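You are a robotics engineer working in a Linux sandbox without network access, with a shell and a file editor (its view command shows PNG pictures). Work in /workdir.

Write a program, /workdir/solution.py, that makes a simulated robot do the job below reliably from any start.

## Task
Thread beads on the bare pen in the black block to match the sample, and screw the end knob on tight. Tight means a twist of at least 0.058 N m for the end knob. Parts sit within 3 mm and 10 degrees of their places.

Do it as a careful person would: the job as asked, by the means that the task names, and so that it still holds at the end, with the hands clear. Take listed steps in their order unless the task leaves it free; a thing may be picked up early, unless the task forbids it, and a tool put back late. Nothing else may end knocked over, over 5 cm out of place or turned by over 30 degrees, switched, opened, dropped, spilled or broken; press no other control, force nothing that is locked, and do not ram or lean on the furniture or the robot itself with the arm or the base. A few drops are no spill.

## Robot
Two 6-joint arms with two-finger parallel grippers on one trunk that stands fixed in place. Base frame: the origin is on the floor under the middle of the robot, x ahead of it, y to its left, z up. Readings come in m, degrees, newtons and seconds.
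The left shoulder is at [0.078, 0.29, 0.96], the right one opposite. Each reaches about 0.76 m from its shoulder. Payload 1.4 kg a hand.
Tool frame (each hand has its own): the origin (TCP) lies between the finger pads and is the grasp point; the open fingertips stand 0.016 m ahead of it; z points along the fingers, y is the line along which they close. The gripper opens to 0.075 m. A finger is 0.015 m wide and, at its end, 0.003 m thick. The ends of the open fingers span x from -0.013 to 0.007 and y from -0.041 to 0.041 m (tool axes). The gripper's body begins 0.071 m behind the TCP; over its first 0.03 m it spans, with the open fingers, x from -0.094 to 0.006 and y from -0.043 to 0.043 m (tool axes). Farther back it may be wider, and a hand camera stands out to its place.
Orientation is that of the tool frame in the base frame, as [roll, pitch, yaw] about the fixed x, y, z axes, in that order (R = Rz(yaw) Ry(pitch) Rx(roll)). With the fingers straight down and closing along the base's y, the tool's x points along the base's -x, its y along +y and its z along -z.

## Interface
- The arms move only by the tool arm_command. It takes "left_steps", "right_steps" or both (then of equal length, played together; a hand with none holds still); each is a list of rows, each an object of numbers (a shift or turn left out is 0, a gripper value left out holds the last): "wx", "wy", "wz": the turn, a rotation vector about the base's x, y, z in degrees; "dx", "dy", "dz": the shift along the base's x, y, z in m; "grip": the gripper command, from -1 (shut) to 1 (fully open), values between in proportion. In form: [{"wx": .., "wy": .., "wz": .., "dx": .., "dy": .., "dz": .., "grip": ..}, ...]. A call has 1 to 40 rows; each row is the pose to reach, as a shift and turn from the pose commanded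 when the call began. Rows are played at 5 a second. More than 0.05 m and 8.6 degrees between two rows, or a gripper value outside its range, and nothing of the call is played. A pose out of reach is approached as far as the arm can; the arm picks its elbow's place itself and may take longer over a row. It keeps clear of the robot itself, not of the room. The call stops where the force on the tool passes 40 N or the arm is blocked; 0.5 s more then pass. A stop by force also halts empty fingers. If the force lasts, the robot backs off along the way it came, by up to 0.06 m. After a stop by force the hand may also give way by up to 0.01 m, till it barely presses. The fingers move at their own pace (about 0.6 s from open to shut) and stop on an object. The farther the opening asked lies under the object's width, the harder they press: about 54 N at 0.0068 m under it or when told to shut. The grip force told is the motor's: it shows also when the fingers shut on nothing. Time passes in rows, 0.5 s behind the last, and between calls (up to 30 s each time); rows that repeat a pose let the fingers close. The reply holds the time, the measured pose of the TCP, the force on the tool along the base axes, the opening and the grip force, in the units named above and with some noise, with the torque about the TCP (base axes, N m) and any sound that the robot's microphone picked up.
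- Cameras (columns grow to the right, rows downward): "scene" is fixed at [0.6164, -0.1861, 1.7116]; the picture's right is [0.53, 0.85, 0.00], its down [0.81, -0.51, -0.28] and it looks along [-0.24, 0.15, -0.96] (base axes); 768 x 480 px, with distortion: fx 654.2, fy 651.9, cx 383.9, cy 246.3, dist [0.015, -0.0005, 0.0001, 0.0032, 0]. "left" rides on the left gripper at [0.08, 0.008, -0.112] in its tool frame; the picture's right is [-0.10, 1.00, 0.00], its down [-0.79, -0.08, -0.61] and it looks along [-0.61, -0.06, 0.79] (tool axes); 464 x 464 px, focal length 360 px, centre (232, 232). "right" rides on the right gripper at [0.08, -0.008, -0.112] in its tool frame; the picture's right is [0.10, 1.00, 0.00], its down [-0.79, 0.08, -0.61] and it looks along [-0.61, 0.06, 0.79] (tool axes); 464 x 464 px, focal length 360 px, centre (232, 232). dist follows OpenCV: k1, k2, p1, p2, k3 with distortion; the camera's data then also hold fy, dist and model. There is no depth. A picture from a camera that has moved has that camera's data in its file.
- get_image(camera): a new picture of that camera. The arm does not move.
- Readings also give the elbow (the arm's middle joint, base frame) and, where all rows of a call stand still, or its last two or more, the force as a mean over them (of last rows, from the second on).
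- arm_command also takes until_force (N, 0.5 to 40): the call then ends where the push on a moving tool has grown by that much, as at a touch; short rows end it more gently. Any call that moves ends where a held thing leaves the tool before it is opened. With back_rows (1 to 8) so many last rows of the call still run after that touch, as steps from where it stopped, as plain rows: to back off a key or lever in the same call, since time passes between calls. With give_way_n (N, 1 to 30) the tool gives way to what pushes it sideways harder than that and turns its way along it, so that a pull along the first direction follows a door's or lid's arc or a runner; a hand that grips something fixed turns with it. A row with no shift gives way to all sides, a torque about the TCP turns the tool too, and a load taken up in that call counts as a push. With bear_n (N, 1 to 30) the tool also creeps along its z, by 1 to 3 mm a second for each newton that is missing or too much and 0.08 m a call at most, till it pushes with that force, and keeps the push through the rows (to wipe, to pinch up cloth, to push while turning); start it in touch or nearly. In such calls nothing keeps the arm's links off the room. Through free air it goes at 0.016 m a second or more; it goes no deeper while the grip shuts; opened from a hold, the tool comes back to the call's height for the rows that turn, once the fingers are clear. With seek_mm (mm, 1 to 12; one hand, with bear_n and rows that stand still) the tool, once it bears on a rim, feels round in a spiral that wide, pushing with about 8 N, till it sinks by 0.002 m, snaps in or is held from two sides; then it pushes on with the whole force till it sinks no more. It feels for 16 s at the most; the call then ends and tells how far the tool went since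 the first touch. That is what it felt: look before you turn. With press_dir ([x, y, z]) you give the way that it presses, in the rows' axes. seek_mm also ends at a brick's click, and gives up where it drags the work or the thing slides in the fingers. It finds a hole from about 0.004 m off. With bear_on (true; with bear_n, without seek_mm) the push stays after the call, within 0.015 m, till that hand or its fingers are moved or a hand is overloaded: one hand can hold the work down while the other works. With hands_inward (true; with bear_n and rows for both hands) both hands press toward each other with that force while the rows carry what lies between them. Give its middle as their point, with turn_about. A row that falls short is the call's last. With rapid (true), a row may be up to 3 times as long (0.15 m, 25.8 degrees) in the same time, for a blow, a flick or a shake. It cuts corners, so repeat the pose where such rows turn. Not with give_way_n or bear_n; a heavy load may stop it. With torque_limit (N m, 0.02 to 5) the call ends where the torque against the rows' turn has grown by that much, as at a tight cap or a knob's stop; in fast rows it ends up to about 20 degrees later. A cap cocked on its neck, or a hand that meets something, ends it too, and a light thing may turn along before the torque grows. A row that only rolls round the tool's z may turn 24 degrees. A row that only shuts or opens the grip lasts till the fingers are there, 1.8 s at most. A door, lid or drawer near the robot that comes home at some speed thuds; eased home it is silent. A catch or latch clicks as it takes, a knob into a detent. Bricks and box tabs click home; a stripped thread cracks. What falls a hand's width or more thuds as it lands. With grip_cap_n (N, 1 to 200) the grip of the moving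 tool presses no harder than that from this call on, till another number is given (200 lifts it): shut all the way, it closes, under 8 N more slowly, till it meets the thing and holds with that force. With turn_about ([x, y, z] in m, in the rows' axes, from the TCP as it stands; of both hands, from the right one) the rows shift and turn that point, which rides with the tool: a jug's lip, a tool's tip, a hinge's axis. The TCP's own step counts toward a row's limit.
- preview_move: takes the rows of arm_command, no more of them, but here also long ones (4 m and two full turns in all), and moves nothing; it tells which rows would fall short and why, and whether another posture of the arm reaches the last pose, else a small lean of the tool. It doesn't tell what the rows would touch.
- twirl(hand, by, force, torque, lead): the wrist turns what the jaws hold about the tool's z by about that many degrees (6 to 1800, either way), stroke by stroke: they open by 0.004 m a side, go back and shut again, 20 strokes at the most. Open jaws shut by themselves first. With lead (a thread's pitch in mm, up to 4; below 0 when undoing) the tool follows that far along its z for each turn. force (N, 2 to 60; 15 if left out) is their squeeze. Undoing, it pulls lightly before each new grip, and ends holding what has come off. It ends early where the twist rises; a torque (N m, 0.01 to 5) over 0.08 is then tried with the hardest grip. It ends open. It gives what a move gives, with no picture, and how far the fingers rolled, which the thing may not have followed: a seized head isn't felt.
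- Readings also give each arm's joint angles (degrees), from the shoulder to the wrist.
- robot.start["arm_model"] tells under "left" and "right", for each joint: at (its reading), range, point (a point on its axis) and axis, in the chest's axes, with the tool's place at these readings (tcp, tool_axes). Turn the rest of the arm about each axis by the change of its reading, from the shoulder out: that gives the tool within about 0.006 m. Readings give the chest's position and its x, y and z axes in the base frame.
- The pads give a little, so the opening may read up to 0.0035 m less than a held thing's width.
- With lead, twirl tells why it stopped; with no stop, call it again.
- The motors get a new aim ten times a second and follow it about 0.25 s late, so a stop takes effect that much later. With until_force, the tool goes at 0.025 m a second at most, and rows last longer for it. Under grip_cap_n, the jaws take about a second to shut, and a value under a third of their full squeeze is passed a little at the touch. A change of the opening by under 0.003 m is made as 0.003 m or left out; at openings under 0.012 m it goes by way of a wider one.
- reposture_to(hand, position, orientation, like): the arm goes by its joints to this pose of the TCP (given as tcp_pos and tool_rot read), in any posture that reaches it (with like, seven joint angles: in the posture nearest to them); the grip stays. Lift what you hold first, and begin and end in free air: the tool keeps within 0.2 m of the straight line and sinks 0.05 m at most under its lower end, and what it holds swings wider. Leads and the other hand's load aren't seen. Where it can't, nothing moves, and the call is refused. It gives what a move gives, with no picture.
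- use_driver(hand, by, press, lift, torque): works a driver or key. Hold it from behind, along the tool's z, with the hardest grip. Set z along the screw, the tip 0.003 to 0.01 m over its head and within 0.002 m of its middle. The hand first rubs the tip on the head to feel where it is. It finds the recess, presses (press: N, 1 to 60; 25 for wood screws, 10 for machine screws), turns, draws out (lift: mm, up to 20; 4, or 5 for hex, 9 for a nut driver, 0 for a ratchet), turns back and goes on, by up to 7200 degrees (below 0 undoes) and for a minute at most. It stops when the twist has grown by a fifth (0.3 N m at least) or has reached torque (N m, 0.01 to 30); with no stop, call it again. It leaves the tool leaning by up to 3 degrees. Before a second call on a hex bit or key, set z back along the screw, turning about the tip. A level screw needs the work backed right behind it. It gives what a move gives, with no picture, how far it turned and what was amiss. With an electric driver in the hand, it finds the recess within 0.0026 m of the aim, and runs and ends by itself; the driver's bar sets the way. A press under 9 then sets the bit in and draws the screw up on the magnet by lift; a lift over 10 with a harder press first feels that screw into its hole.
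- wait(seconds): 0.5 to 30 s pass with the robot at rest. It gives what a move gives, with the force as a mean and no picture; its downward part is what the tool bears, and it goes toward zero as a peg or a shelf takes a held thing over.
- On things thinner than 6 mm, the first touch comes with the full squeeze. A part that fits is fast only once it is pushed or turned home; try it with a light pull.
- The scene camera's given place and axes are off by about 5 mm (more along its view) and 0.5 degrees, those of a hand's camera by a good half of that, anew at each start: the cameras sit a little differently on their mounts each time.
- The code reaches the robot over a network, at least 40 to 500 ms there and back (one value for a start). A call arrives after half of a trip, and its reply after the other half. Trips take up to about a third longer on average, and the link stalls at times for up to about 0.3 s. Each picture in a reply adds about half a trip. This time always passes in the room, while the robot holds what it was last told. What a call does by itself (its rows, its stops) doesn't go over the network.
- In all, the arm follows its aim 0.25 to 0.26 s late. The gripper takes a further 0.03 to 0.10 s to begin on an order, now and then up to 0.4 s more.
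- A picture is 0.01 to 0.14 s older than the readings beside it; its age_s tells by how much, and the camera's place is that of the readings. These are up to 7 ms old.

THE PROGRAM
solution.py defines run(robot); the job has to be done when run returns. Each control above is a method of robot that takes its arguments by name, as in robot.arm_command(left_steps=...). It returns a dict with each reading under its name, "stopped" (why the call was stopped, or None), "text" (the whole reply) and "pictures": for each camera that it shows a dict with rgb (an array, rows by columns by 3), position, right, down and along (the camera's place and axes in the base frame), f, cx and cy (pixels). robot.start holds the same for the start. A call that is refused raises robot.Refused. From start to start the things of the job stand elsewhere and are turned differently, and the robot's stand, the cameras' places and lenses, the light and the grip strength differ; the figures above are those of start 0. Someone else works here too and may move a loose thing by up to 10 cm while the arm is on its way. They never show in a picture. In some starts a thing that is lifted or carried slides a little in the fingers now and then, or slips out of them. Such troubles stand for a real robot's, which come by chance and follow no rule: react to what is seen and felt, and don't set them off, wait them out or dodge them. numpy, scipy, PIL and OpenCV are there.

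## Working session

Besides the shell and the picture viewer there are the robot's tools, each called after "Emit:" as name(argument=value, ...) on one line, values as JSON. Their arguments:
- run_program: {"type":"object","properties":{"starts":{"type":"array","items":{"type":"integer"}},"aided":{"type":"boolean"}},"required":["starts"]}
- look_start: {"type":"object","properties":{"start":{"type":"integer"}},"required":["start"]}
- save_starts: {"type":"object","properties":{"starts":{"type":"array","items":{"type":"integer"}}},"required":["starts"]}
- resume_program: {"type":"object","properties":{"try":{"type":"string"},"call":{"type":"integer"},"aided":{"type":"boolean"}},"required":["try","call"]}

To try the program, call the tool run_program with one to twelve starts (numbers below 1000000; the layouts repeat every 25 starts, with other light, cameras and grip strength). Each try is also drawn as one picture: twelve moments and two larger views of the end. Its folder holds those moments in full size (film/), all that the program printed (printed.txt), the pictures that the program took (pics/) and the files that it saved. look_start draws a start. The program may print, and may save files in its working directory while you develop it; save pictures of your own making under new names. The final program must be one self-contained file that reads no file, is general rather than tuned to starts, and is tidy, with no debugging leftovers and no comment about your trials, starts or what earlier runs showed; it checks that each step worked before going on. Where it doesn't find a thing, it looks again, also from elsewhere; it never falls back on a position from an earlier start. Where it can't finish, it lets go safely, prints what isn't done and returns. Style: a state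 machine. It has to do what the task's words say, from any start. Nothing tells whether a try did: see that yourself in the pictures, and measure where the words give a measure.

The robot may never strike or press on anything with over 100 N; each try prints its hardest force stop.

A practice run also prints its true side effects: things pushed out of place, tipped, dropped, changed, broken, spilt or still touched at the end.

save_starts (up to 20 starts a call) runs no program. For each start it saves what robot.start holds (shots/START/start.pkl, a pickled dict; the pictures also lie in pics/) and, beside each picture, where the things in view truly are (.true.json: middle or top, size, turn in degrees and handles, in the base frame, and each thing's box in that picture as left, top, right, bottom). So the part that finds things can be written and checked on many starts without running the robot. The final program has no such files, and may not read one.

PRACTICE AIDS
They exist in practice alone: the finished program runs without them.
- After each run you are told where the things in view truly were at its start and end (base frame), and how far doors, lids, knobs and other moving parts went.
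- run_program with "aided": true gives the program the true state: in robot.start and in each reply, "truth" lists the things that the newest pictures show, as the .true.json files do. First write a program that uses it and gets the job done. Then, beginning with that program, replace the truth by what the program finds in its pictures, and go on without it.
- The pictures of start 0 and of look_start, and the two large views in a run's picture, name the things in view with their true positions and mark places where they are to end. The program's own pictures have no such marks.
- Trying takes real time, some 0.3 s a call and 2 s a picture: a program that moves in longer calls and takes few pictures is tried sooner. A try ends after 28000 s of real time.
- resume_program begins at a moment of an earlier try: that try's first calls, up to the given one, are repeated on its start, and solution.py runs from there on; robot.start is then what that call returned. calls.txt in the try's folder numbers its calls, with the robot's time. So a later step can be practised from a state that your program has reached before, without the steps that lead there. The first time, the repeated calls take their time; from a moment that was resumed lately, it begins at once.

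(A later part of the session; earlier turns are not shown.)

```bash
cd /workdir; cat src/c_rig.py src/d_view.py
```

```text
class Rig:
    """Moves the two arms and takes their pictures."""

    LEVERS = np.array([0.76, 0.76, 0.55, 0.3, 0.2, 0.02])    # bounds on the TCP's way per radian
    EASINGS = sorted(product(np.arange(0, 0.12, 0.003), np.arange(0, 45, 4) * DEG), key=lambda e: e[0] + 0.3 * e[1])

    def __init__(self, robot):
        self.robot = robot
        self.arms = [Arm(name, robot.start) for name in ("left", "right")]
        self.ground = Ground()
        self.towers = []                # balls that cover the pen and the sample

    def anchor(self, arm):
        """Command the arm to where it stands, so that its aim is known exactly."""
        orientation = Rotation.from_matrix(arm.read.R).as_euler("xyz", degrees=True)
        reply = self.robot.reposture_to(hand=arm.name, position=arm.read.p.tolist(), orientation=orientation.tolist(),
                                        like=np.insert(arm.q / DEG, 2, 0).tolist())
        arm.aim = arm.q
        arm.update(reply)

    def other(self, arm):
        return self.arms[arm is self.arms[0]]

    def look(self, arm):
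        return View(arm, self.robot.get_image(camera=arm.name)["pictures"][arm.name])

    def steps(self, start, path):
        """A joint path, divided so finely that each step makes one row."""
        steps = []
        for end in path:
            way = abs(end - start)
            count = int(max(way @ self.LEVERS / 0.048, way.sum() / (8.4 * DEG))) + 1
            steps += list(np.linspace(start, end, count + 1)[1:])
            start = end
        return steps

    def move(self, arm, path, opening=None, **options):
        """Lead the arm's aim along a joint path and let it come to rest."""
        steps, arm.landed = self.steps(arm.aim, [*path, path[-1]]), False
        while steps:
            batch, steps = steps[:40], steps[40:]
            start, rows = arm.chain(arm.aim)[2], []
            for q in batch:
                tool = arm.chain(q)[2]
                values = np.r_[tool.p - start.p, turn_between(start.R, tool.R) / DEG]
                rows.append(dict(zip(("dx", "dy", "dz", "wx", "wy", "wz"), values.tolist())))
                if opening is not None:
                    rows[-1]["grip"] = float(np.clip(2 * opening / OPEN - 1, -1, 1))
            reply = self.robot.arm_command(**{arm.name + "_steps": rows}, **options)
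            arm.update(reply, batch)
            self.other(arm).update(reply)
            arm.aim = batch[-1]
            if reply["stopped"] or "out of reach" in reply["text"] or norm(tool.p - arm.read.p) > 0.04:
                raise Trouble(f"the {arm.name} arm stopped: {reply['stopped'] or 'it fell short'}")

    def grip(self, arm, opening, force=200):
        self.move(arm, [arm.aim] * 2, opening, grip_cap_n=force)

    def follow(self, arm, path, opening=None):
        """Take the joints themselves along a path, aiming ahead of it by their drag."""
        steps = np.array([arm.q] + self.steps(arm.q, path))
        lead, aims = np.clip(arm.aim - arm.q, -arm.DRAG, arm.DRAG), []
        for step, change in zip(steps[1:], np.diff(steps, axis=0)):
            lead = np.clip(lead + 4 * change, -arm.DRAG, arm.DRAG)
            aims.append(step + lead)
        self.move(arm, aims, opening)

    def joints(self, arm, pose):
        q = arm.solve(pose, 0)
        if q is None:
            raise Trouble(f"a move is out of the {arm.name} arm's reach")
        return q

    def line(self, arm, start, end):
        """Joint angles along the straight way between two true poses."""
        swing = turn_between(start.R, end.R)
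        count = int(max(norm(end.p - start.p) / 0.02, norm(swing) / (6 * DEG))) + 1
        return [self.joints(arm, Pose(start.p + part * (end.p - start.p), turn(part * swing) @ start.R))
                for part in np.arange(1, count + 1) / count]

    def climb(self, arm, pose):
        """Joint angles from a true pose up to cruising height; the hand draws back or leans as it must."""
        height, outward, path = max(0, CRUISE - pose.at(CORNER)[2]), heading(arm.bearing(pose.p)), []
        back, axis = outward * np.sign(0.3 - arm.distance(pose.p)), np.cross(outward, UP)
        for lift in np.linspace(0, height, int(height / 0.02) + 2):
            ways = (arm.solve(Pose(pose.p + lift * UP + shift * back, turn(lean * axis) @ pose.R), 2 * DEG * (lift > 0))
                    for shift, lean in self.EASINGS)
            path.append(next((q for q in ways if q is not None), None))
            if path[-1] is None:
                raise Trouble(f"a move is out of the {arm.name} arm's reach")
        return path

    def can_descend(self, arm, pose, opening):
        """Whether the hand can come down to a true pose past everything that stands."""
        try:
            return all(self.ground.room(arm.balls(q, opening), self.towers) > 0 for q in self.climb(arm, pose)[2:])
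        except Trouble:
            return False

    def rise(self, arm):
        if arm.pose.at(CORNER)[2] < CRUISE - 5 * MM:
            self.follow(arm, self.climb(arm, arm.pose)[1:])

    def gap(self, arm, q, width, other_q=None):
        """The room between this arm at q and the other one."""
        other = self.other(arm)
        return gap_between(arm.balls(q, width), other.balls(other.q if other_q is None else other_q, other.width))

    def travel(self, arm, goal, opening=None):
        """Go up, across and down to a true pose, clear of the other arm."""
        rise, fall = self.climb(arm, arm.pose)[1:], self.climb(arm, goal)[::-1]
        for via in [[]] + [[arm.solve(arm.home(bearing * DEG))] for bearing in (-5, 25)]:
            across = self.steps(rise[-1], via + fall[:1])
            rooms = [min(self.gap(arm, q, arm.width) - 0.012, self.ground.room(arm.balls(q, arm.width), self.towers))
                     for q in rise[-1:] + across]
            if min(rooms) > min(0, rooms[0] - 2 * MM):
                return self.follow(arm, rise + across + fall[1:], opening)
        raise Trouble(f"the {arm.name} arm has no free way")

    def land(self, arm, offset, point, level, height):
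        """Stop a point of the tool at a place, within a level and a height tolerance if it can.

        Friction makes small steps uneven, so each try comes in briskly from above.
        """
        aim = arm.q + arm.change(point - arm.pose.at(offset))
        run_up = arm.run_up(aim)
        aim += arm.aim - arm.q if arm.landed else -np.sign(run_up) * arm.DRAG
        for attempt in range(7):
            self.move(arm, [aim + part * run_up for part in (1, 1, 2 / 3, 1 / 3, 0)])
            arm.landed, arm.sense = True, -np.sign(run_up)
            miss = point - arm.pose.at(offset)
            note("    land", miss * 1e3, (point - arm.crossing(offset, point[2])) * 1e3)
            if norm(point - arm.crossing(offset, point[2])) < level and abs(miss[2]) < height:
                break
            aim = aim + arm.change(miss) * (0.5 if attempt else 0.8)

    def hover(self, arm, offset, point, height, tolerance):
        """Stop at a height over a place, so that sinking leads to it."""
        fall = arm.fall(offset)
        self.land(arm, offset, point + height * fall / fall[2], tolerance, 2.5 * MM)

    def dip(self, arm, angle):
        """Turn the shoulder alone downward; its drag grows with the arm's reach."""
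        drag = (0.3 + 1.15 * arm.distance(arm.pose.p)) * DEG
        self.move(arm, [arm.q + np.eye(6)[1] * part * (drag + angle) for part in (0.3, 0.5, 0.7, 0.85, 1)])

    def sink(self, arm, offset, height):
        """Lower a point of the tool to a height, on the line that the shoulder gives it."""
        self.dip(arm, (height - arm.pose.at(offset)[2]) / arm.fall(offset)[2])

    def touch_down(self, arm):
        """Sink until the fingertips rest lightly on what is under them, and return its height."""
        for _ in range(7):
            before = arm.q[1]
            self.dip(arm, 0.8 * DEG)
            note("    touch %.2f %.1f" % ((arm.q[1] - before) / DEG, arm.pose.at(CORNER)[2] * 1e3), DEV['calls'][-1][2][arm.name + '_contact_force'])
            if arm.q[1] - before < 0.25 * DEG:
                return arm.pose.at([CORNER, HEEL])[:, 2].min() - abs(arm.pose.R[2, 1]) * arm.width / 2
        raise Trouble("the fingertips do not meet the table")

    def parking(self, arm):
        """The pose in which an arm waits, clear of the walls."""
        perches = (arm.perch(bearing) for bearing in np.radians([-10, 0, 10, 20]))
        return next((pose for pose in perches if self.ground.room(arm.balls(arm.solve(pose), OPEN)) > 0.04), arm.home())

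    def park(self, arm):
        pose = self.parking(arm)
        if norm(arm.pose.p - pose.p) > 0.03:
            self.travel(arm, pose)


def gap_between(first, second):
    return np.min(norm(first[:, None, :3] - second[:, :3]) - first[:, None, 3] - second[:, 3])


# ---------------------------------------------------------------- pictures

class View:
    """A hand camera's picture, in colours relative to the table's green."""

    def __init__(self, arm, picture):
        self.arm, self.q, self.sense = arm, arm.q, arm.sense
        self.read = Pose(arm.read.p, given_camera(picture).R @ arm.given_mount.R.T)
        self.rgb, self.focus = picture["rgb"], picture["f"]
        self.centre = np.array([picture["cx"], picture["cy"]]) - 0.5
        self.smooth = smooth = cv2.GaussianBlur(self.rgb.astype(np.float32), (0, 0), 0.6) + 1
        hsv = cv2.cvtColor(self.rgb, cv2.COLOR_RGB2HSV)
        green = cv2.inRange(hsv, (36, 30, 60), (80, 150, 255)) > 0
        if green.sum() > 4000 or arm.table_colour is None:
            arm.table_colour = np.median(smooth[green] if green.any() else smooth[0], axis=0)
        self.smooth_table = arm.table_colour
        logs = np.log(smooth / arm.table_colour)
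        self.colour = np.dstack([logs[..., 0] - logs[..., 1], logs[..., 2] - logs[..., 1], logs.mean(axis=2)])
        self.table = np.float32((norm(self.colour[..., :2]) < 0.11) & (self.colour[..., 2] > -1.2))
        self.spotted = {}
        self.place()

    def place(self):
        self.tool = self.arm.true_pose(self.q, self.sense, self.read)
        self.camera = self.tool.times(self.arm.mount())

    def sightings(self, kind):
        if kind not in self.spotted:
            self.spotted[kind] = spot(self, kind)
        return self.spotted[kind]

    def changed(self, earlier, point):
        """How surely each pixel differs from an earlier picture, matched to this one round a point."""
        pixels = np.dstack(np.indices(self.table.shape)[::-1]) - self.project(point)
        ratio = np.log(self.smooth / np.maximum(sample(earlier.smooth, pixels + earlier.project(point)), 1))
        return np.clip(norm(ratio - np.median(ratio[norm(pixels) < 25], axis=0)) / 0.06 - 1, 0, 1)

    def mask(self, kind):
        return np.float32(kind.likeness(self.colour))

    def standing(self):
        """How surely each pixel shows something else than the table or a board, lit or in shadow."""
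        return np.float32(np.clip(norm(self.colour[..., :2]) / 0.08 - 1, 0, 1) * (1 - WOOD.likeness(self.colour)))

    def project(self, points):
        seen = self.camera.local(points)
        return self.focus * seen[..., :2] / np.maximum(seen[..., 2:], 1e-3) + self.centre

    def pixels(self, length, point):
        """How large a length shows at a point."""
        return length * self.focus / norm(point - self.camera.p)

    def ray(self, pixel):
        slope = (np.asarray(pixel) - self.centre) / self.focus
        return unit(np.concatenate([slope, np.ones_like(slope[..., :1])], axis=-1)) @ self.camera.R.T

    def on_plane(self, pixel, point):
        """Where a pixel's ray meets the upright plane through a point that faces the camera."""
        ray, facing = self.ray(pixel), flat(point - self.camera.p)
        return self.camera.p + ray * (facing @ facing) / (ray @ facing)

    def across(self, point):
        """The level direction that runs across the line of sight to a point."""
        return unit(np.cross(UP, point - self.camera.p))

    def at_height(self, pixel, height):
        ray = self.ray(pixel)
        return self.camera.p + ray * (height - self.camera.p[2]) / np.minimum(ray[..., 2:], -1e-3)


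def sample(image, pixels):
    """The image's values at (rows of) pixels; zero outside it."""
    return cv2.remap(image, pixels.astype(np.float32), None, cv2.INTER_LINEAR)


class Kind:
    """A kind of part: its profile (radius, height about its middle, in mm) and its colour."""

    def __init__(self, name, profile, colour, spread, darkest=-1.6, floors=(0, BOARD)):
        self.name, self.colour, self.spread, self.darkest = name, np.array(colour), np.array(spread), darkest
        self.radius, self.half = np.max(profile, axis=0) * MM
        self.profile = np.array(profile) * MM
        self.levels = TABLE + np.array(floors) + self.half      # where its middle can be at rest
        self.points = np.vstack([radius * heading(a) + height * UP for radius, height in profile
                                 for a in np.arange(24) * np.pi / 12]) * MM

    def oddness(self, colour):
        """How many spreads a hue lies off the kind's own."""
        return norm((colour[..., :2] - self.colour[:2]) / self.spread)

    def likeness(self, colour):
        near = np.clip(2.5 - 2 * self.oddness(colour), 0, 1)
        return near * np.clip(0.5 + 3 * (colour[..., 2] - self.darkest), 0, 1)


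def ball(radius, half):
    return [(np.sqrt(radius ** 2 - z ** 2), z) for z in np.linspace(-half, half, 9)]


ROUND, FACETED = ball(8.4, 7), [(5.7, -5), (8.5, -1.3), (8.5, 1.3), (5.7, 5)]
BEADS = [Kind("gold", [(5, -4), (6.9, -2.5), (6.9, 2.5), (5, 4)], (0.36, -0.75, -0.3), (0.24, 0.33)),
         Kind("purple", ROUND, (0.53, 0.85, -0.4), (0.3, 0.42)),
         Kind("white", FACETED, (0.19, 0.10, 0.35), (0.10, 0.11), -0.45),
         Kind("pink", ball(10.8, 8.5), (0.80, 0.45, 0), (0.3, 0.2)),
         Kind("teal", ROUND, (-0.85, 0.13, -0.45), (0.5, 0.22)),
         Kind("blue", FACETED, (-0.22, 0.76, -0.45), (0.3, 0.38)),
         Kind("yellow", ROUND, (0.38, -1.35, -0.25), (0.25, 0.7))]
KNOB = Kind("knob", [(7, -7.5), (7, 1), (6.4, 1.1), (5.9, 3.5), (4.5, 5.6), (2.4, 7), (0, 7.5)],
            (0.13, 0.10, 0), (0.17, 0.07), -0.9)
BARREL = Kind("barrel", [(6.5, -14), (6.5, 14)], (1.2, 0.72, -0.3), (0.48, 0.4), -2.2, [BLOCK[2]])
WOOD = Kind("wood", [(0, 0)], (0.44, -0.3, 0), (0.14, 0.12))
PEN_BLOCK = Kind("block", [(0, 0)], (0.2, 0.12, -1.2), (0.2, 0.2), -4)
PEN_BLOCK.points = np.array(list(product((-0.5, 0.5), repeat=3))) * BLOCK
PARTS = BEADS + [KNOB]


def silhouette(view, points, count=64):
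    """Evenly spaced pixels on the outline of a convex thing, and their outward normals."""
    hull = cv2.convexHull(view.project(points).astype(np.float32))[:, 0]
    hull = np.vstack([hull, hull[0]])
    along = np.r_[0, np.cumsum(norm(np.diff(hull, axis=0)))]
    marks = np.linspace(0, along[-1], count, endpoint=False)
    rim = np.c_[np.interp(marks, along, hull[:, 0]), np.interp(marks, along, hull[:, 1])]
    tangents = unit(np.roll(rim, -1, axis=0) - np.roll(rim, 1, axis=0))
    return rim, tangents[:, ::-1] * [1, -1]


Fit = namedtuple("Fit", "pixel share score")


def fit_outline(view, rim, normals, reach, mask, pull=0):
    """Shift an outline by up to `reach` pixels onto the edges round a mask; `pull` favours small shifts.

    Returns the shift, the share of the outline that was seen and the fit's score.
    """
    step = 0.2
    offsets = np.arange(-1.5 * reach - 4, 1.5 * reach + 4, step)
    strips = rim[:, None] + normals[:, None] * offsets[:, None]

    def beside(image, pixels):
        return sample(image, strips + normals[:, None] * pixels)

    def best_shift(score, around, span):
        shifts = around + span * np.dstack(np.meshgrid(*[np.linspace(-1, 1, 21)] * 2)).reshape(-1, 2)
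        places = np.dstack(np.broadcast_arrays((shifts @ normals.T - offsets[0]) / step, np.arange(len(rim))))
        values = sample(score, places)
        best = np.argmax(values.mean(axis=1) - pull * (norm(shifts - around) / span) ** 2)
        return shifts[best], values[best]

    outer, inner = beside(view.smooth, 0.7), beside(view.smooth, -0.7)
    edge = norm(outer - inner) / (0.05 * norm(outer + inner + view.smooth_table))
    depths = np.array([0.7, 1.5, 2.5]) * np.clip(np.ptp(rim[:, 0]) / 28, 1, 2)
    inside, outside = [np.mean([beside(np.float32(mask), side * depth) for depth in depths], axis=0) for side in (-1, 1)]
    outside = np.maximum(outside, 0)
    score = 0.6 * np.maximum(inside, 0) * edge / (1 + edge) + 0.4 * (inside - outside)
    shift, values = best_shift(score, np.zeros(2), reach)
    window = np.ones((1, round(3 / step)))
    crest = (edge / (0.3 + cv2.dilate(edge, window))) ** 2
    shift, _ = best_shift(crest * cv2.dilate(np.maximum(inside - outside, 0), window), shift, 2.5)
    return Fit(shift, np.mean(values > 0.15), values.mean())


def trace(view, kind, centre, reach, mask=None, points=None):
    """Find the pixel of a part's middle within `reach` pixels of where `centre` shows.

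    The mask tells how much each pixel may belong to the part; by default its colour does.
    """
    rim, normals = silhouette(view, centre + (kind.points if points is None else points))
    if kind is BARREL:                  # beads may hide its top
        shows = normals @ unit(view.project(centre + MM * UP) - view.project(centre)) < 0.5
        rim, normals = rim[shows], normals[shows]
    fit = fit_outline(view, rim, normals, reach, view.mask(kind) if mask is None else mask)
    return fit._replace(pixel=view.project(centre) + fit.pixel)


def beyond(pixels, rim):
    """Which pixels lie outside an outline."""
    return np.array([cv2.pointPolygonTest(np.float32(rim), pixel, True) < -1 for pixel in pixels.tolist()])


def find_held(view, plate, arm, kind, part):
    """How far from `part` a view shows what the other arm holds: the fingers first, then the part in them.

    The plate is the same view without the hand.
    """
    fingers = [arm.pose.at((FINGER_END + [0, arm.width / 2, 0]) * [1, side, 1]) for side in (-1, 1)]
    fingers.sort(key=lambda finger: norm(finger[0] - view.camera.p))
    (near, out_near), (far, out_far), (rim, out) = [silhouette(view, points) for points in (*fingers, part + kind.points)]
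    onward = unit(view.project(arm.pose.at(CORNER)) - view.project(arm.pose.at([-5 * MM, 0, 0])))
    normals = np.vstack([out_near, out_far])
    shows = np.r_[beyond(near, far), beyond(far, near) & beyond(far, rim)] & (normals @ onward > -0.5)
    face = np.median(sample(view.colour, (0.7 * near.mean(axis=0) + 0.3 * near)[None])[0], axis=0)
    new, odd = view.changed(plate, part - 15 * MM * UP), view.colour - face
    dark = new * np.clip(1.8 - 4 * odd[..., 2], 0, 1) * np.clip(3 - 10 * norm(odd[..., :2]), 0, 1)
    hand = fit_outline(view, np.vstack([near, far])[shows], normals[shows], view.pixels(6 * MM, part), dark)
    like, shows = view.mask(kind), beyond(rim, near)
    mask = like * new - 0.5 * (1 - like) * (1 - new)
    fit = fit_outline(view, rim[shows] + hand.pixel, out[shows], view.pixels(4 * MM, part), mask, 0.25)
    note("  ", view.id, "part", 1e3 * (view.on_plane(view.project(part) + hand.pixel, part) - part), 1e3 * (view.on_plane(view.project(part) + fit.pixel, part) - part), "%.2f %.2f" % (hand.share, fit.share))
    if hand.share + fit.share < 0.7:
        raise Trouble(f"the {view.arm.name} camera does not show the {kind.name} in the fingers")
    return view.on_plane(view.project(part) + hand.pixel + fit.pixel, part) - part


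Sighting = namedtuple("Sighting", "view kind pixel share colour wood")


def examine(view, kind, centre, reach, mask):
    """Fit a standing part's outline, and take the colours inside and around it."""
    pixel, share, _ = trace(view, kind, centre, reach, mask)
    rim = silhouette(view, centre + kind.points)[0] - view.project(centre)
    rings = sample(view.colour, pixel + np.multiply.outer([0.3, 0.45, 0.6, 1.6], rim))
    colour = np.median(rings[:3], axis=(0, 1)) - [0, 0, np.percentile(rings[3, :, 2], 65)]
    return Sighting(view, kind, pixel, share, colour, WOOD.likeness(rings[3]).mean())


def spot(view, kind):
    """Whatever in a view looks like a standing part of one kind."""
    mask = view.mask(kind)
    _, labels, stats, middles = cv2.connectedComponentsWithStats(np.uint8(cv2.GaussianBlur(mask, (0, 0), 1.2) > 0.35))
    found = []
    for label in np.flatnonzero(stats[1:, 4] >= 12) + 1:
        centre = view.at_height(middles[label], kind.levels[0])
        if not 0.06 < norm(centre - view.camera.p) < 0.9:
            continue
        rim = silhouette(view, centre + kind.points)[0]
        area, size = cv2.contourArea(rim.astype(np.float32)), np.ptp(rim, axis=0)
        if not 0.2 < stats[label, 4] / area < 1.8 or np.any(stats[label, 2:4] > 1.35 * size + 3):
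            continue
        found.append(examine(view, kind, centre, 2 + 0.2 * size.max(), mask))
    return [each for each in found if each.share > 0.35]


def looks_like(kind, colour, share):
    nearest = min(PARTS, key=lambda each: norm((colour - each.colour) * [1, 1, 0.5]))
    return kind is BARREL or (nearest is kind and kind.oddness(colour) < 0.85 and (share > 0.7 or kind is KNOB))


class Thing:
    """A part that was found: its kind and the place of its middle."""

    def __init__(self, kind, place, sightings=()):
        self.kind, self.place, self.sightings = kind, place, sightings
        self.raised = place[2] > kind.levels[0] + BOARD / 2


def gather(views, kind, gate, least=3):
    """The things on which at least so many sightings of one kind agree within `gate` pixels."""
    sightings, things = [s for view in views for s in view.sightings(kind)], []
    if len(sightings) < least:
        return things
    places = np.array([s.view.at_height(s.pixel, level) for level in kind.levels for s in sightings])
    votes = np.maximum(1 - np.transpose([norm(s.view.project(places) - s.pixel) / gate for s in sightings]) ** 2, 0)
    while True:
        best = votes.sum(axis=1).argmax()
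        members = np.flatnonzero(votes[best])
        if len(members) < least:
            return things
        votes[:, members] = 0
        agreed = [sightings[i] for i in members]
        if looks_like(kind, np.median([s.colour for s in agreed], axis=0), np.median([s.share for s in agreed])):
            on_table = np.median([s.wood for s in agreed]) < 0.2
            things.append(Thing(kind, meet(agreed, kind.levels[0] if on_table else places[best, 2]), agreed))


def meet(sightings, height, slack=0.01 * MM):
    """The point within about `slack` of a height that lies nearest to the sightings' rays."""
    weight = (0.1 * DEG / slack) ** 2
    normal, pull = np.diag([0, 0, weight]), weight * height * UP
    for s in sightings:
        ray, eye = s.view.ray(s.pixel), s.view.camera.p
        across = (np.eye(3) - np.outer(ray, ray)) / norm(s.view.at_height(s.pixel, height) - eye) ** 2
        normal, pull = normal + across, pull + across @ eye
    return np.linalg.solve(normal, pull)


def seen_empty(views, place):
    """In how many views there is only table at a place."""
    return sum(sample(view.table, view.project(place)[None, None]).item() > 0.9 for view in views)


def take_stock(views):
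    """All the things that the views agree on, the best seen first, one to a place."""
    found = [thing for kind in PARTS + [BARREL] for thing in gather(views, kind, 3.5 if kind in BEADS else 6)]
    things = []
    for thing in sorted(found, key=lambda each: -sum(s.share for s in each.sightings)):
        own = sum(all(norm(s.view.project(other.place) - s.pixel) > s.view.pixels(other.kind.radius, other.place)
                      for other in things) for s in thing.sightings)
        if (own > max(2, 2 * seen_empty(views, thing.place))
                and all(norm(flat(thing.place - other.place)) > (0.05 if other.kind is BARREL else 0.014)
                        for other in things)):
            things.append(thing)
    return things


def find_rod(views, foot, tip, lowest, reach):
    """How far across some like views the rod's tip lies from `tip`, and how clearly the rod shows."""
    side, offsets = views[0].across(tip), np.arange(-reach, reach, 0.1 * MM)
    heights = np.arange(max(lowest, tip[2] - 30 * MM), tip[2] - 1.5 * MM, 0.5 * MM)
    part = ((heights - foot[2]) / (tip[2] - foot[2]))[:, None, None]
    grid = foot + part * (tip - foot + offsets[:, None] * side)
    flank = ROD + 2.2 / views[0].pixels(1, tip)
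    scores = []
    for view in views:
        left, *inner, right = [sample(view.smooth, view.project(grid + way * side)) / norm(view.smooth_table)
                               for way in (-flank, *np.linspace(-ROD, ROD, 7), flank)]
        ridge = np.mean([np.minimum(np.minimum(norm(each - left), norm(each - right)), 0.15) for each in inner], axis=0)
        scores.append(np.mean(ridge - 0.3 * np.minimum(norm(left - right), 0.2), axis=0))
    score = np.mean(scores, axis=0)
    return offsets[score.argmax()], score.max()


def match(views, kind, centre):
    """How much the side of a threaded part that faces each view has the kind's colour."""
    heights = np.linspace(-0.7, 0.7, 6) * kind.half
    radii = np.interp(heights, kind.profile[:, 1], kind.profile[:, 0])
    scores = []
    for view in views:
        facing = np.array([heading(azimuth_of(view.camera.p - centre) + a) for a in np.linspace(-0.5, 0.5, 5)])
        points = centre + radii[:, None, None] * facing + heights[:, None, None] * UP
        scores.append(kind.likeness(sample(view.colour, view.project(points))).mean())
    return np.mean(scores)


def read_stack(views, barrel):
    """The beads on a finished pen from the collar up, each with how well it matches."""
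    length = round((TIP - COLLAR) / MM)
    scores = {(kind, foot): match(views, kind, flat(barrel) + (COLLAR + foot * MM + kind.half) * UP)
              for kind in BEADS for foot in range(-3, length)}
    stacks = []
    for start in range(-3, 4):
        best = {start: (0.0, [])}
        for foot in range(start, length):
            for kind in BEADS if foot in best else []:
                height, (total, stack) = round(2 * kind.half / MM), best[foot]
                if total + scores[kind, foot] * height > best.get(foot + height, (-1,))[0]:
                    best[foot + height] = (total + scores[kind, foot] * height, stack + [(kind, scores[kind, foot])])
        stacks += [(total / (top - start), stack) for top, (total, stack) in best.items()
                   if length - 11 <= top - start <= length - 3]
    return max(stacks, key=lambda each: each[0])[1]


def block_turn(view, place, angles):
    """Which of some turns about the vertical fits the pen block's outline best."""
    centre = flat(place) + (TABLE + BLOCK[2] / 2) * UP
    mask = view.mask(PEN_BLOCK)
    scores = [trace(view, PEN_BLOCK, centre, 6, mask, PEN_BLOCK.points @ turn(angle * UP).T).score for angle in angles]
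    return angles[np.argmax(scores)]
```

```bash
cd /workdir; cat src/e_calibrate.py src/f_ground.py; sed -n 1,300p src/g_job.py
```

```text
# ---------------------------------------------------------------- calibration

def find_fingertips(arm, views):
    """Place the open fingertips, which stay dark in all of an arm's views, in its camera's frame."""
    zoom, reach = 4, 30
    brightest = np.max([view.colour[..., 2] for view in views], axis=0)
    span = np.array([0, OPEN / 2 + 1.6 * MM, 0])
    rays = []
    for tip in (CORNER - span, CORNER + span):
        seen = arm.given_mount.local(tip)
        grid = np.dstack(np.meshgrid(*[np.arange(-reach, reach, 1 / zoom)] * 2))
        grid += views[0].focus * seen[:2] / seen[2] + views[0].centre
        patch = np.exp(sample(brightest, grid))
        dark = patch < np.mean(np.percentile(patch, [4, 70]))
        labels = cv2.connectedComponents(dark.astype(np.uint8))[1]
        finger = grid[labels == 1 + np.bincount(labels[-1], minlength=2)[1:].argmax()]
        if len(finger) < 100:
            raise Trouble(f"the {arm.name} camera does not show its fingertips")
        top = finger[:, 1].min()
        pixel = [finger[finger[:, 1] < top + 3, 0].mean(), top]
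        rays.append(np.r_[(pixel - views[0].centre) / views[0].focus, 1])
    depths = np.linalg.lstsq(np.c_[-rays[0], rays[1]], 2 * span @ arm.given_mount.R, rcond=None)[0]
    arm.tips = depths @ rays / 2


def adjust(arms, points, slack, sightings, noise):
    """Fit the arms' errors and the points to sightings (view, point's number, pixel).

    The points stay within about `slack` (x, y, z each) of where they are given.
    """
    views = {view for view, _, _ in sightings}
    count = len(Arm.SPREAD)
    expected = np.r_[np.tile(Arm.EXPECTED, len(arms)), points.ravel()]
    weights = np.r_[np.tile(Arm.SPREAD, len(arms)), slack.ravel()] ** -2.0
    state = np.r_[np.concatenate([arm.errors for arm in arms]), points.ravel()]
    first = count * len(arms)
    for _ in range(6):
        normal, pull = np.diag(weights), weights * (expected - state)
        twists = {view: view.arm.twists(view) for view in views}
        for view, number, pixel in sightings:
            own, place = count * arms.index(view.arm) + np.arange(count), first + 3 * number + np.arange(3)
            point = state[place]
            seen = view.camera.local(point)
            slope = view.focus / seen[2] * np.c_[np.eye(2), -seen[:2] / seen[2]] @ view.camera.R.T
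            rows = np.c_[slope @ np.c_[-np.eye(3), skew(point - view.camera.p)] @ twists[view], slope]
            miss = pixel - view.project(point)
            weight = 1 / (noise ** 2 + miss @ miss / 4)
            columns = np.r_[own, place]
            normal[np.ix_(columns, columns)] += weight * rows.T @ rows
            pull[columns] += weight * rows.T @ miss
        state = state + np.linalg.solve(normal, pull)
        for arm, errors in zip(arms, state[:first].reshape(-1, count)):
            arm.errors = errors.copy()
        for view in views:
            view.place()
    return state[first:].reshape(-1, 3)


def calibrate(arms, views):
    """Fit the arms to the sightings of beads, matching them ever more strictly."""
    for gate, noise in ((45, 8), (15, 2), (7, 0.8), (4, 0.5)):
        things = [thing for kind in BEADS if gate < 10 or kind.name not in ("gold", "white")
                  for thing in gather(views, kind, gate)[:2 if kind.name == "gold" else 1]]
        if len(things) < 3:
            raise Trouble("too few beads in view to calibrate the arms")
        wood = np.array([np.median([s.wood for s in thing.sightings]) for thing in things])
        places = [meet(thing.sightings, thing.kind.levels[int(share > 0.4)]) for thing, share in zip(things, wood)]
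        slack = np.c_[np.full((len(things), 2), 0.1), np.where(abs(wood - 0.4) < 0.25, 6, 0.4) * MM]
        seen = [(s.view, number, s.pixel) for number, thing in enumerate(things) for s in thing.sightings]
        adjust(arms, np.array(places), slack, seen, noise)
        for view in views:
            view.place()


# ---------------------------------------------------------------- obstacles

class Ground:
    """What stands on the table: the columns that no view saw through to its green."""

    CELL, ORIGIN, SIZE = 4 * MM, np.array([-0.2, -0.9]), (300, 450)
    TRUNK = np.array([[0.162, 0.45, 0.865], [0.06, 0.15, 2]])    # corners of the robot's plate and mast
    LEVELS = np.array([2, 36, 56, 90, 130, 175]) * MM           # heights that are tested
    TOPS = np.array([17, 50, 90, 130, 175, 300, np.inf]) * MM   # of what is left there; then the walls

    def __init__(self):
        self.cells = np.dstack(np.indices(self.SIZE)) * self.CELL + self.ORIGIN
        self.trunk, self.distances = self.TRUNK, None

    def over(self, height):
        return np.dstack([self.cells, np.full(self.SIZE, TABLE + height)])

    def carve(self, views, arms):
        self.trunk = self.TRUNK + np.mean([arm.errors[12:15] for arm in arms], axis=0) * [1, 0, 1]
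        free = np.array([np.any([sample(view.table, view.project(self.over(height))) > 0.9 for view in views], axis=0)
                         for height in self.LEVELS])
        self.wood = sum(sample(2 * view.mask(WOOD) - 1, view.project(self.over(BOARD))) for view in views) > 0
        top = cv2.morphologyEx(np.uint8(free[0]), cv2.MORPH_OPEN, np.ones((7, 7)))
        _, labels, stats, _ = cv2.connectedComponentsWithStats(top)
        corners = np.argwhere(labels == 1 + stats[1:, 4].argmax())
        stand = np.vstack([(arm.base[:2] + 0.13 * heading(a)[:2] - self.ORIGIN) / self.CELL
                           for arm in arms for a in np.arange(8) * np.pi / 4])
        self.top, self.room_mask = self.hull(corners), self.hull(np.vstack([corners, stand]))
        inner = (cv2.erode(self.top, np.ones((7, 7))) > 0) & (self.cells[..., 0] > self.trunk[0, 0] + 0.02)
        self.solid = ~np.logical_or.accumulate(free) & inner
        self.solid[1:] = [cv2.morphologyEx(np.uint8(level), cv2.MORPH_OPEN, np.ones((5, 5))) for level in self.solid[1:]]

    def forget(self, pens, parts):
        """Take out the pens above their blocks and the loose parts; balls stand for them instead."""
        for place in pens:
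            self.solid[2:, norm(self.cells - place[:2]) < 0.1] = False
        for part in parts:
            self.solid[0, (norm(self.cells - part.place[:2]) < part.kind.radius + 12 * MM) & ~self.wood] = False

    def hull(self, cells):
        outline = cv2.convexHull(np.int32(cells[:, ::-1]))
        return cv2.fillConvexPoly(np.zeros(self.SIZE, np.uint8), outline, 1)

    def measure(self):
        layers = [*(~self.solid).astype(np.uint8), self.room_mask]
        self.distances = np.array([cv2.distanceTransform(layer, cv2.DIST_L2, 5) for layer in layers]) * self.CELL

    def clearances(self, balls):
        """The room between each ball (columns) and what stands up to each level (rows)."""
        i, j = np.clip(np.rint((balls[:, :2] - self.ORIGIN) / self.CELL), 0, np.subtract(self.SIZE, 1)).astype(int).T
        above = np.maximum(balls[:, 2] - TABLE - self.TOPS[:, None], 0)
        return np.hypot(self.distances[:, i, j], above) - balls[:, 3]

    def room(self, balls, others=(), lowest=0):
        """The least room between an arm's balls and the obstacles, `others` among them.

        The fingers may reach below level `lowest`.
        """
        hand, body = balls[:HAND], balls[FINGERS:]
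        outside = np.maximum(np.c_[hand[:, 0], abs(hand[:, 1]), hand[:, 2]] - self.trunk[:, None], 0)
        least = min(np.min(norm(outside) - hand[:, 3]) - 16 * MM, np.min(body[:, 2] - body[:, 3]) - TABLE)
        if self.distances is None:
            return least
        room = self.clearances(balls)
        room[-1, HAND + 4:] = np.inf
        room[:lowest, :FINGERS] = np.inf
        return min(least, room.min(), gap_between(balls, np.array(others)) if len(others) else np.inf)

    def shows(self, eye, point, others):
        """Whether nothing higher than a board stands between a camera and a point."""
        line = np.c_[np.linspace(point, eye, 12)[2:], np.full(10, 5 * MM)]
        return self.clearances(line)[1:].min() > 0 and gap_between(line, np.array(others)) > 0


# ---------------------------------------------------------------- the job

# Survey views: ahead of and beside the work's middle (m), the hand's swing and tilt (degrees).
SIGHTS = [(-0.06, -0.22, 0, 10), (0.08, -0.22, 30, 20), (0.18, -0.08, 15, 12), (-0.10, -0.05, -20, 5),
          (0.06, 0, 25, 30), (0.19, 0.03, -10, 12), (-0.02, 0, 0, 18), (0.08, 0.18, -35, 20),
          (-0.08, 0.16, 10, 10), (0.01, 0.08, -45, 25)]
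# A picking hand's tilt, swing and roll (degrees); the awkward ones serve only where no usual one does.
USUAL = list(product((-30, -20, -10, 10, 20, 25, 30, 35, 40, 45, 48, 51, 54), range(-120, 121, 10), [0]))
AWKWARD = list(product([*range(-35, 0, 5), *range(5, 40, 5), *range(40, 59, 2)], range(-120, 121, 5), (0, -15, 15)))
ABOVE = 55 * MM * UP                                            # from where it looks at its part
TRIALS = np.array([0, 0, 0.9, -0.9, 0, 1.5, -1.5]) * MM         # lengthwise offsets of the tries at the rod
Grasp = namedtuple("Grasp", "arm azimuth tilt roll opening")
Post = namedtuple("Post", "cost azimuth pose balls")            # a place to watch a pen from
Threading = namedtuple("Threading", "cost azimuth watch")


def strain(q):
    """A cost that grows as the arm stretches, which makes it less precise."""
    return max(0, 65 - q[2] / DEG) / 10


def tower(place):
    return [np.r_[place[:2], height, 13 * MM] for height in np.arange(COLLAR - 25 * MM, TIP + 5 * MM, 10 * MM)]


def grip_point(kind, tilt, roll=0.0):
    """Where a part's middle lies in the tool frame when the fingertips reach round its foot."""
    height = max(1.6 * MM, 0.32 * kind.half) + abs(roll) * (kind.radius + 1 * MM)
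    lowest = np.array([-1.5 * MM * np.sign(tilt), 0, height - kind.half])
    return hand_pose(lowest, 0, tilt, CORNER if tilt > 0 else HEEL).local(np.zeros(3))


class Job:
    """The state machine: each state is a method that returns the next one."""

    TRIES = 7

    def __init__(self, robot):
        self.rig = Rig(robot)
        self.arms, self.ground = self.rig.arms, self.rig.ground
        self.views, self.things = [], []
        self.middle = self.pen = self.tip = self.sample = None
        self.order, self.done = [], 0
        self.posts, self.ways, self.tried = {}, {}, []
        self.thing = self.grasp = self.held = None
        self.in_doubt = False           # whether the next part may be on the rod already
        self.tight = False
        self.failures, self.searches = Counter(), 0

    def run(self):
        state = self.survey
        while state:
            try:
                state = state()
            except (Trouble, self.rig.robot.Refused) as trouble:
                print(f"{state.__name__}: {trouble}")
                self.failures[state.__name__, self.done] += 1
                spent = self.failures[state.__name__, self.done] >= self.TRIES
                state = self.finish if spent else self.recover

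    @property
    def kind(self):
        return self.order[self.done]

    @property
    def seat(self):
        """The height of the top of what is threaded."""
        return COLLAR + sum(2 * kind.half for kind in self.order[:self.done])

    def rest(self, number):
        """Where the middle of a part belongs."""
        tops = np.cumsum([2 * kind.half for kind in self.order])
        return flat(self.pen) + (COLLAR + tops[number] - self.order[number].half) * UP

    @property
    def foot(self):
        """The point about which the pen leans in its socket."""
        return flat(self.pen) + (TABLE + 6 * MM) * UP

    # ------------------------------------------------------------ looking around

    def survey(self):
        """Look over the table from many poses, calibrate the arms and find everything."""
        self.views = []
        for arm in self.arms:
            self.rig.anchor(arm)
            for bearing in (50, 25, -5):
                self.rig.travel(arm, arm.home(bearing * DEG), OPEN)
                self.views.append(self.rig.look(arm))
        self.ground.carve(self.views, self.arms)
        self.ground.solid[:] = False
        self.ground.measure()
        beads = [found[0].place for kind in BEADS[1:]
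                 if (found := gather(self.views, kind, 45, least=2))]
        if not beads:
            raise Trouble("no beads in view")
        self.middle = flat(np.mean(beads, axis=0)) + TABLE * UP
        self.views += self.look_around(self.middle, SIGHTS)
        for arm in self.arms:
            find_fingertips(arm, [view for view in self.views if view.arm is arm])
        for view in self.views:
            view.place()
        calibrate(self.arms, self.views)
        self.update_things(self.views)
        return self.read_sample

    def look_around(self, middle, sights):
        ahead, views = unit(flat(middle)), []
        for arm in self.arms:
            self.rig.park(self.rig.other(arm))
            for far, beside, swing, tilt in sights:
                target = middle + far * ahead + beside * arm.inward * np.cross(UP, ahead)
                pose = self.overview(arm, target, swing * DEG * arm.inward, tilt * DEG)
                if pose is not None:
                    self.rig.travel(arm, pose, OPEN)
                    views.append(self.rig.look(arm))
        return views

    def overview(self, arm, target, swing, tilt):
        """A high pose that looks at a target, as near to the given swing and tilt as there is room."""
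        changes = sorted(product(range(-75, 76, 15), range(0, 41, 5)), key=lambda c: abs(c[0]) + 3 * c[1])
        for more_swing, more_tilt in np.radians(changes):
            angles = arm.bearing(target) + swing + more_swing, tilt + more_tilt
            near = arm.facing(target, *angles, 0)
            pose = arm.facing(target, *angles, (near.at(CORNER)[2] - CRUISE - 0.02) / (near.R @ GAZE)[2])
            q = arm.solve(pose)
            if (q is not None and arm.distance(pose.p) > 0.19 and self.rig.gap(arm, q, OPEN) > 0.05
                    and self.ground.room(arm.balls(q, OPEN), self.rig.towers) > 0.04):
                return pose
        return None

    def update_things(self, views):
        """Take the pen, the sample, the loose parts and the obstacles from new views."""
        things = take_stock(views)
        for barrel in [thing for thing in things if thing.kind is BARREL][1::-1]:
            top = np.array([flat(barrel.place) + 22 * MM * heading(a) + (TABLE + BLOCK[2]) * UP for a in range(6)])
            colour = np.median([sample(s.view.colour, s.view.project(top)[None]) for s in barrel.sightings], axis=(0, 1, 2))
            if WOOD.likeness(colour) > 0.5:
                self.sample = barrel.place
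            elif colour[2] < -0.6 and (self.pen is None or norm(barrel.place - self.pen) > 4 * MM):
                self.pen, self.tip = barrel.place, flat(barrel.place) + TIP * UP
        if self.pen is None or self.sample is None:
            raise Trouble("the bare pen or the sample is not in view")
        fresh = [thing for thing in things if thing.kind in PARTS and norm(thing.place - self.pen) < 0.45]
        self.things = fresh + [old for old in self.things if seen_empty(views, old.place) == 0
                               and all(norm(old.place - new.place) > 0.02 for new in fresh)]
        self.rig.towers = tower(self.pen) + tower(self.sample)
        self.ground.carve(self.views, self.arms)
        self.ground.forget([self.pen, self.sample], self.things)
        self.ground.measure()
        self.posts, self.ways = {arm: self.find_posts(arm, self.pen, TIP - 30 * MM) for arm in self.arms}, {}

    def find_posts(self, arm, place, height):
        """The poses from which an arm's camera sees a pen from the side, the best first."""
        target, posts = flat(place) + height * UP, []
        for distance, swing in product((0.25, 0.29, 0.33, 0.38, 0.44), np.radians(range(-100, 101, 5))):
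            azimuth = arm.bearing(place) + swing
            for tilt in np.radians([40, 33]):
                pose = arm.facing(target, azimuth, tilt, distance)
                q = arm.solve(pose)
                if q is not None and self.in_sight(pose.times(arm.mount()).p, target):
                    balls = arm.balls(q, OPEN)
                    if self.ground.room(balls, self.rig.towers) > 0.015 and arm.distance(pose.p) > 0.17:
                        posts.append(Post(12 * (distance - 0.25) + 0.1 * abs(swing) + strain(q), azimuth, pose, balls))
                        break
        return sorted(posts, key=lambda post: post.cost)

    def side_views(self, place, count):
        """Close views of a pen from different sides."""
        views, azimuths = [], []
        for arm in sorted(self.arms, key=lambda each: each.distance(place)):
            self.rig.park(self.rig.other(arm))
            for post in self.find_posts(arm, place, COLLAR + 30 * MM) if len(views) < count else []:
                if len(views) < count and all(abs(wrap(post.azimuth - azimuth)) > 27 * DEG for azimuth in azimuths):
                    self.rig.travel(arm, post.pose, OPEN)
                    views.append(self.rig.look(arm))
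                    azimuths.append(post.azimuth)
        if not views:
            raise Trouble("no pose gives a side view")
        return views

    def in_sight(self, eye, target):
        """Whether the other pen stands neither before nor behind the one that is looked at."""
        side = unit(np.cross(UP, target - eye))
        return max(abs(side @ (place - eye)) for place in (self.pen, self.sample)) > 0.035

    def read_sample(self):
        views = self.side_views(self.sample, 2 + self.failures["read_sample", 0])
        for view in views:
            barrel = trace(view, BARREL, self.sample, view.pixels(7 * MM, self.sample))
            view.camera = view.camera.moved(self.sample - view.on_plane(barrel.pixel, self.sample))
        stack = read_stack(views, self.sample)
        note("  stack", [(k.name, round(s, 2)) for k, s in stack])
        if min(score for _, score in stack) < 0.3:
            raise Trouble("the sample's beads are not clear")
        self.order = [kind for kind, _ in stack] + [KNOB]
        print("sample:", ", ".join(kind.name for kind in self.order))
        return self.choose

    def search(self):
        """Look over the table again, each time from other poses."""
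        self.searches += 1
        wider = 1 + 0.15 * self.failures["choose", self.done]
        sights = np.array(SIGHTS[self.searches % 2::2]) * [wider, wider, 1, 1]
        sights += np.random.default_rng(self.searches).uniform(-1, 1, sights.shape) * [0.03, 0.03, 15, 3]
        views = self.look_around(flat(self.pen) * 0.9 + TABLE * UP, sights)
        self.views = self.views[-30:] + views
        self.update_things(views)
        return self.inspect if self.in_doubt else self.choose if self.order else self.read_sample

    def seated(self, view, number, lift=0.0):
        """How far from its nominal place a view shows a threaded bead, or None if it is not there."""
        kind, rest = self.order[number], self.rest(number) + lift * UP
        place = view.on_plane(trace(view, kind, rest, view.pixels(8 * MM, rest)).pixel, rest)
        note("  seated", view.id, kind.name, (place - rest) * 1e3, "%.2f" % match([view], kind, place))
        return place - rest if match([view], kind, place) > 0.3 and abs(place - rest)[2] < 5 * MM else None

    def inspect(self):
        """See whether the part that left the fingers got onto the pen."""
        loose = sum(thing.kind is self.kind for thing in self.things)
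        self.in_doubt = False
        if loose >= self.order[self.done:].count(self.kind):
            return self.choose
        if self.kind is KNOB or all(self.seated(view, self.done) is not None for view in self.side_views(self.pen, 2)):
            return self.advance
        return self.choose

    def verify(self):
        """Look at the finished pen."""
        views = self.side_views(self.pen, 2)
        for number, kind in enumerate(self.order):
            if all(self.seated(view, number) is None for view in views):
                print(f"the {kind.name} does not show in its place")
                self.tight = False
        return self.finish

    # ------------------------------------------------------------ picking

    def choose(self):
        """Choose the next part, the arm and the hand's direction."""
        for angles in (USUAL, AWKWARD):
            plans = [(cost + self.afterwards(grasp), grasp, thing) for thing in self.things if thing.kind is self.kind
                     for cost, grasp in self.grasps(thing, angles)]
            for _, grasp, thing in sorted(plans, key=lambda plan: plan[0]):
                arm, azimuth, tilt, roll, opening = grasp
                if self.rig.can_descend(arm, hand_pose(thing.place, azimuth, tilt, grip_point(thing.kind, tilt, roll), roll), opening):
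                    self.grasp, self.thing = grasp, thing
                    note("  chose", self.thing.place * 1e3, roll / DEG, self.grasp.arm.name, (self.grasp.azimuth - self.grasp.arm.bearing(self.thing.place)) / DEG, self.grasp.tilt / DEG, self.grasp.opening * 1e3)
                    self.tried.append(grasp)
                    return self.pick
        raise Trouble(f"no {self.kind.name} is in view and within reach")

    def afterwards(self, grasp):
        """The cost of what follows from a grasp; one that cannot thread has to put its part down."""
        way = None if grasp.roll else self.threading(grasp.arm, grasp.tilt)
        repeats = sum(each.arm is grasp.arm and abs(each.azimuth - grasp.azimuth) < 15 * DEG for each in self.tried)
        return 3 * repeats + (way.cost if way else 20)

    def grasps(self, thing, angles):
        """The ways to take a part, each with its cost."""
        others = self.rig.towers + [np.r_[other.place, other.kind.radius] for other in self.things if other is not thing]
        for arm, (tilt, swing, roll) in product(self.arms, np.radians(angles)):
            azimuth = arm.bearing(thing.place) + swing
            pose = hand_pose(thing.place, azimuth, tilt, grip_point(thing.kind, tilt, roll), roll)
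            q = arm.solve(pose, 2 * DEG)
            if q is None or not self.ground.shows(pose.times(arm.mount()).p + ABOVE, thing.place, others):
                continue
            for spare, penalty in ((21 * MM, 0), (11 * MM, 2)):
                opening = 2 * thing.kind.radius + spare
                room = self.ground.room(arm.balls(q, opening), others, int(thing.raised))
                if room > 0:
                    cost = (abs(tilt / DEG - 36) + abs(swing / DEG) / 5 + abs(roll / DEG)) / 8 + strain(q) / 2
                    yield cost + penalty + 0.5 * max(0, 10 - room / MM), Grasp(arm, azimuth, tilt, roll, opening)
                if room > 10 * MM:
                    break

    def pick(self):
        """Close in on the part under the hand's camera, take it and lift it.

        A view from above and the height at which the fingertips touch down give the part's place;
        the flat view from between the fingers only centres it sideways.
        """
        arm, azimuth, tilt, roll, opening = self.grasp
        thing, kind, offset = self.thing, self.kind, grip_point(self.kind, tilt, roll)
        self.rig.park(self.rig.other(arm))
        self.rig.travel(arm, hand_pose(thing.place + ABOVE, azimuth, tilt, offset, roll), opening)
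        self.things.remove(thing)
        above = self.sight(thing.place, 15 * MM)
        if above.share < (0.2 if kind is KNOB else 0.6) or kind.oddness(above.colour) > 1.3:
            raise Trouble(f"the {kind.name} is no longer where it was")
        place = above.view.at_height(above.pixel, thing.place[2])
        self.rig.land(arm, offset, place + 22 * MM * UP, 3 * MM, 3 * MM)
        self.rig.hover(arm, offset, place, 2.5 * MM, 2.5 * MM)
        height = self.rig.touch_down(arm) + kind.half
        if abs(height - place[2]) > 6 * MM:
            raise Trouble("the fingertips meet something at another height than the part's foot")
        place = above.view.at_height(above.pixel, height)
        close = self.sight(place, 3 * MM)
        if close.share > 0.6:
            side = close.view.across(place)
```

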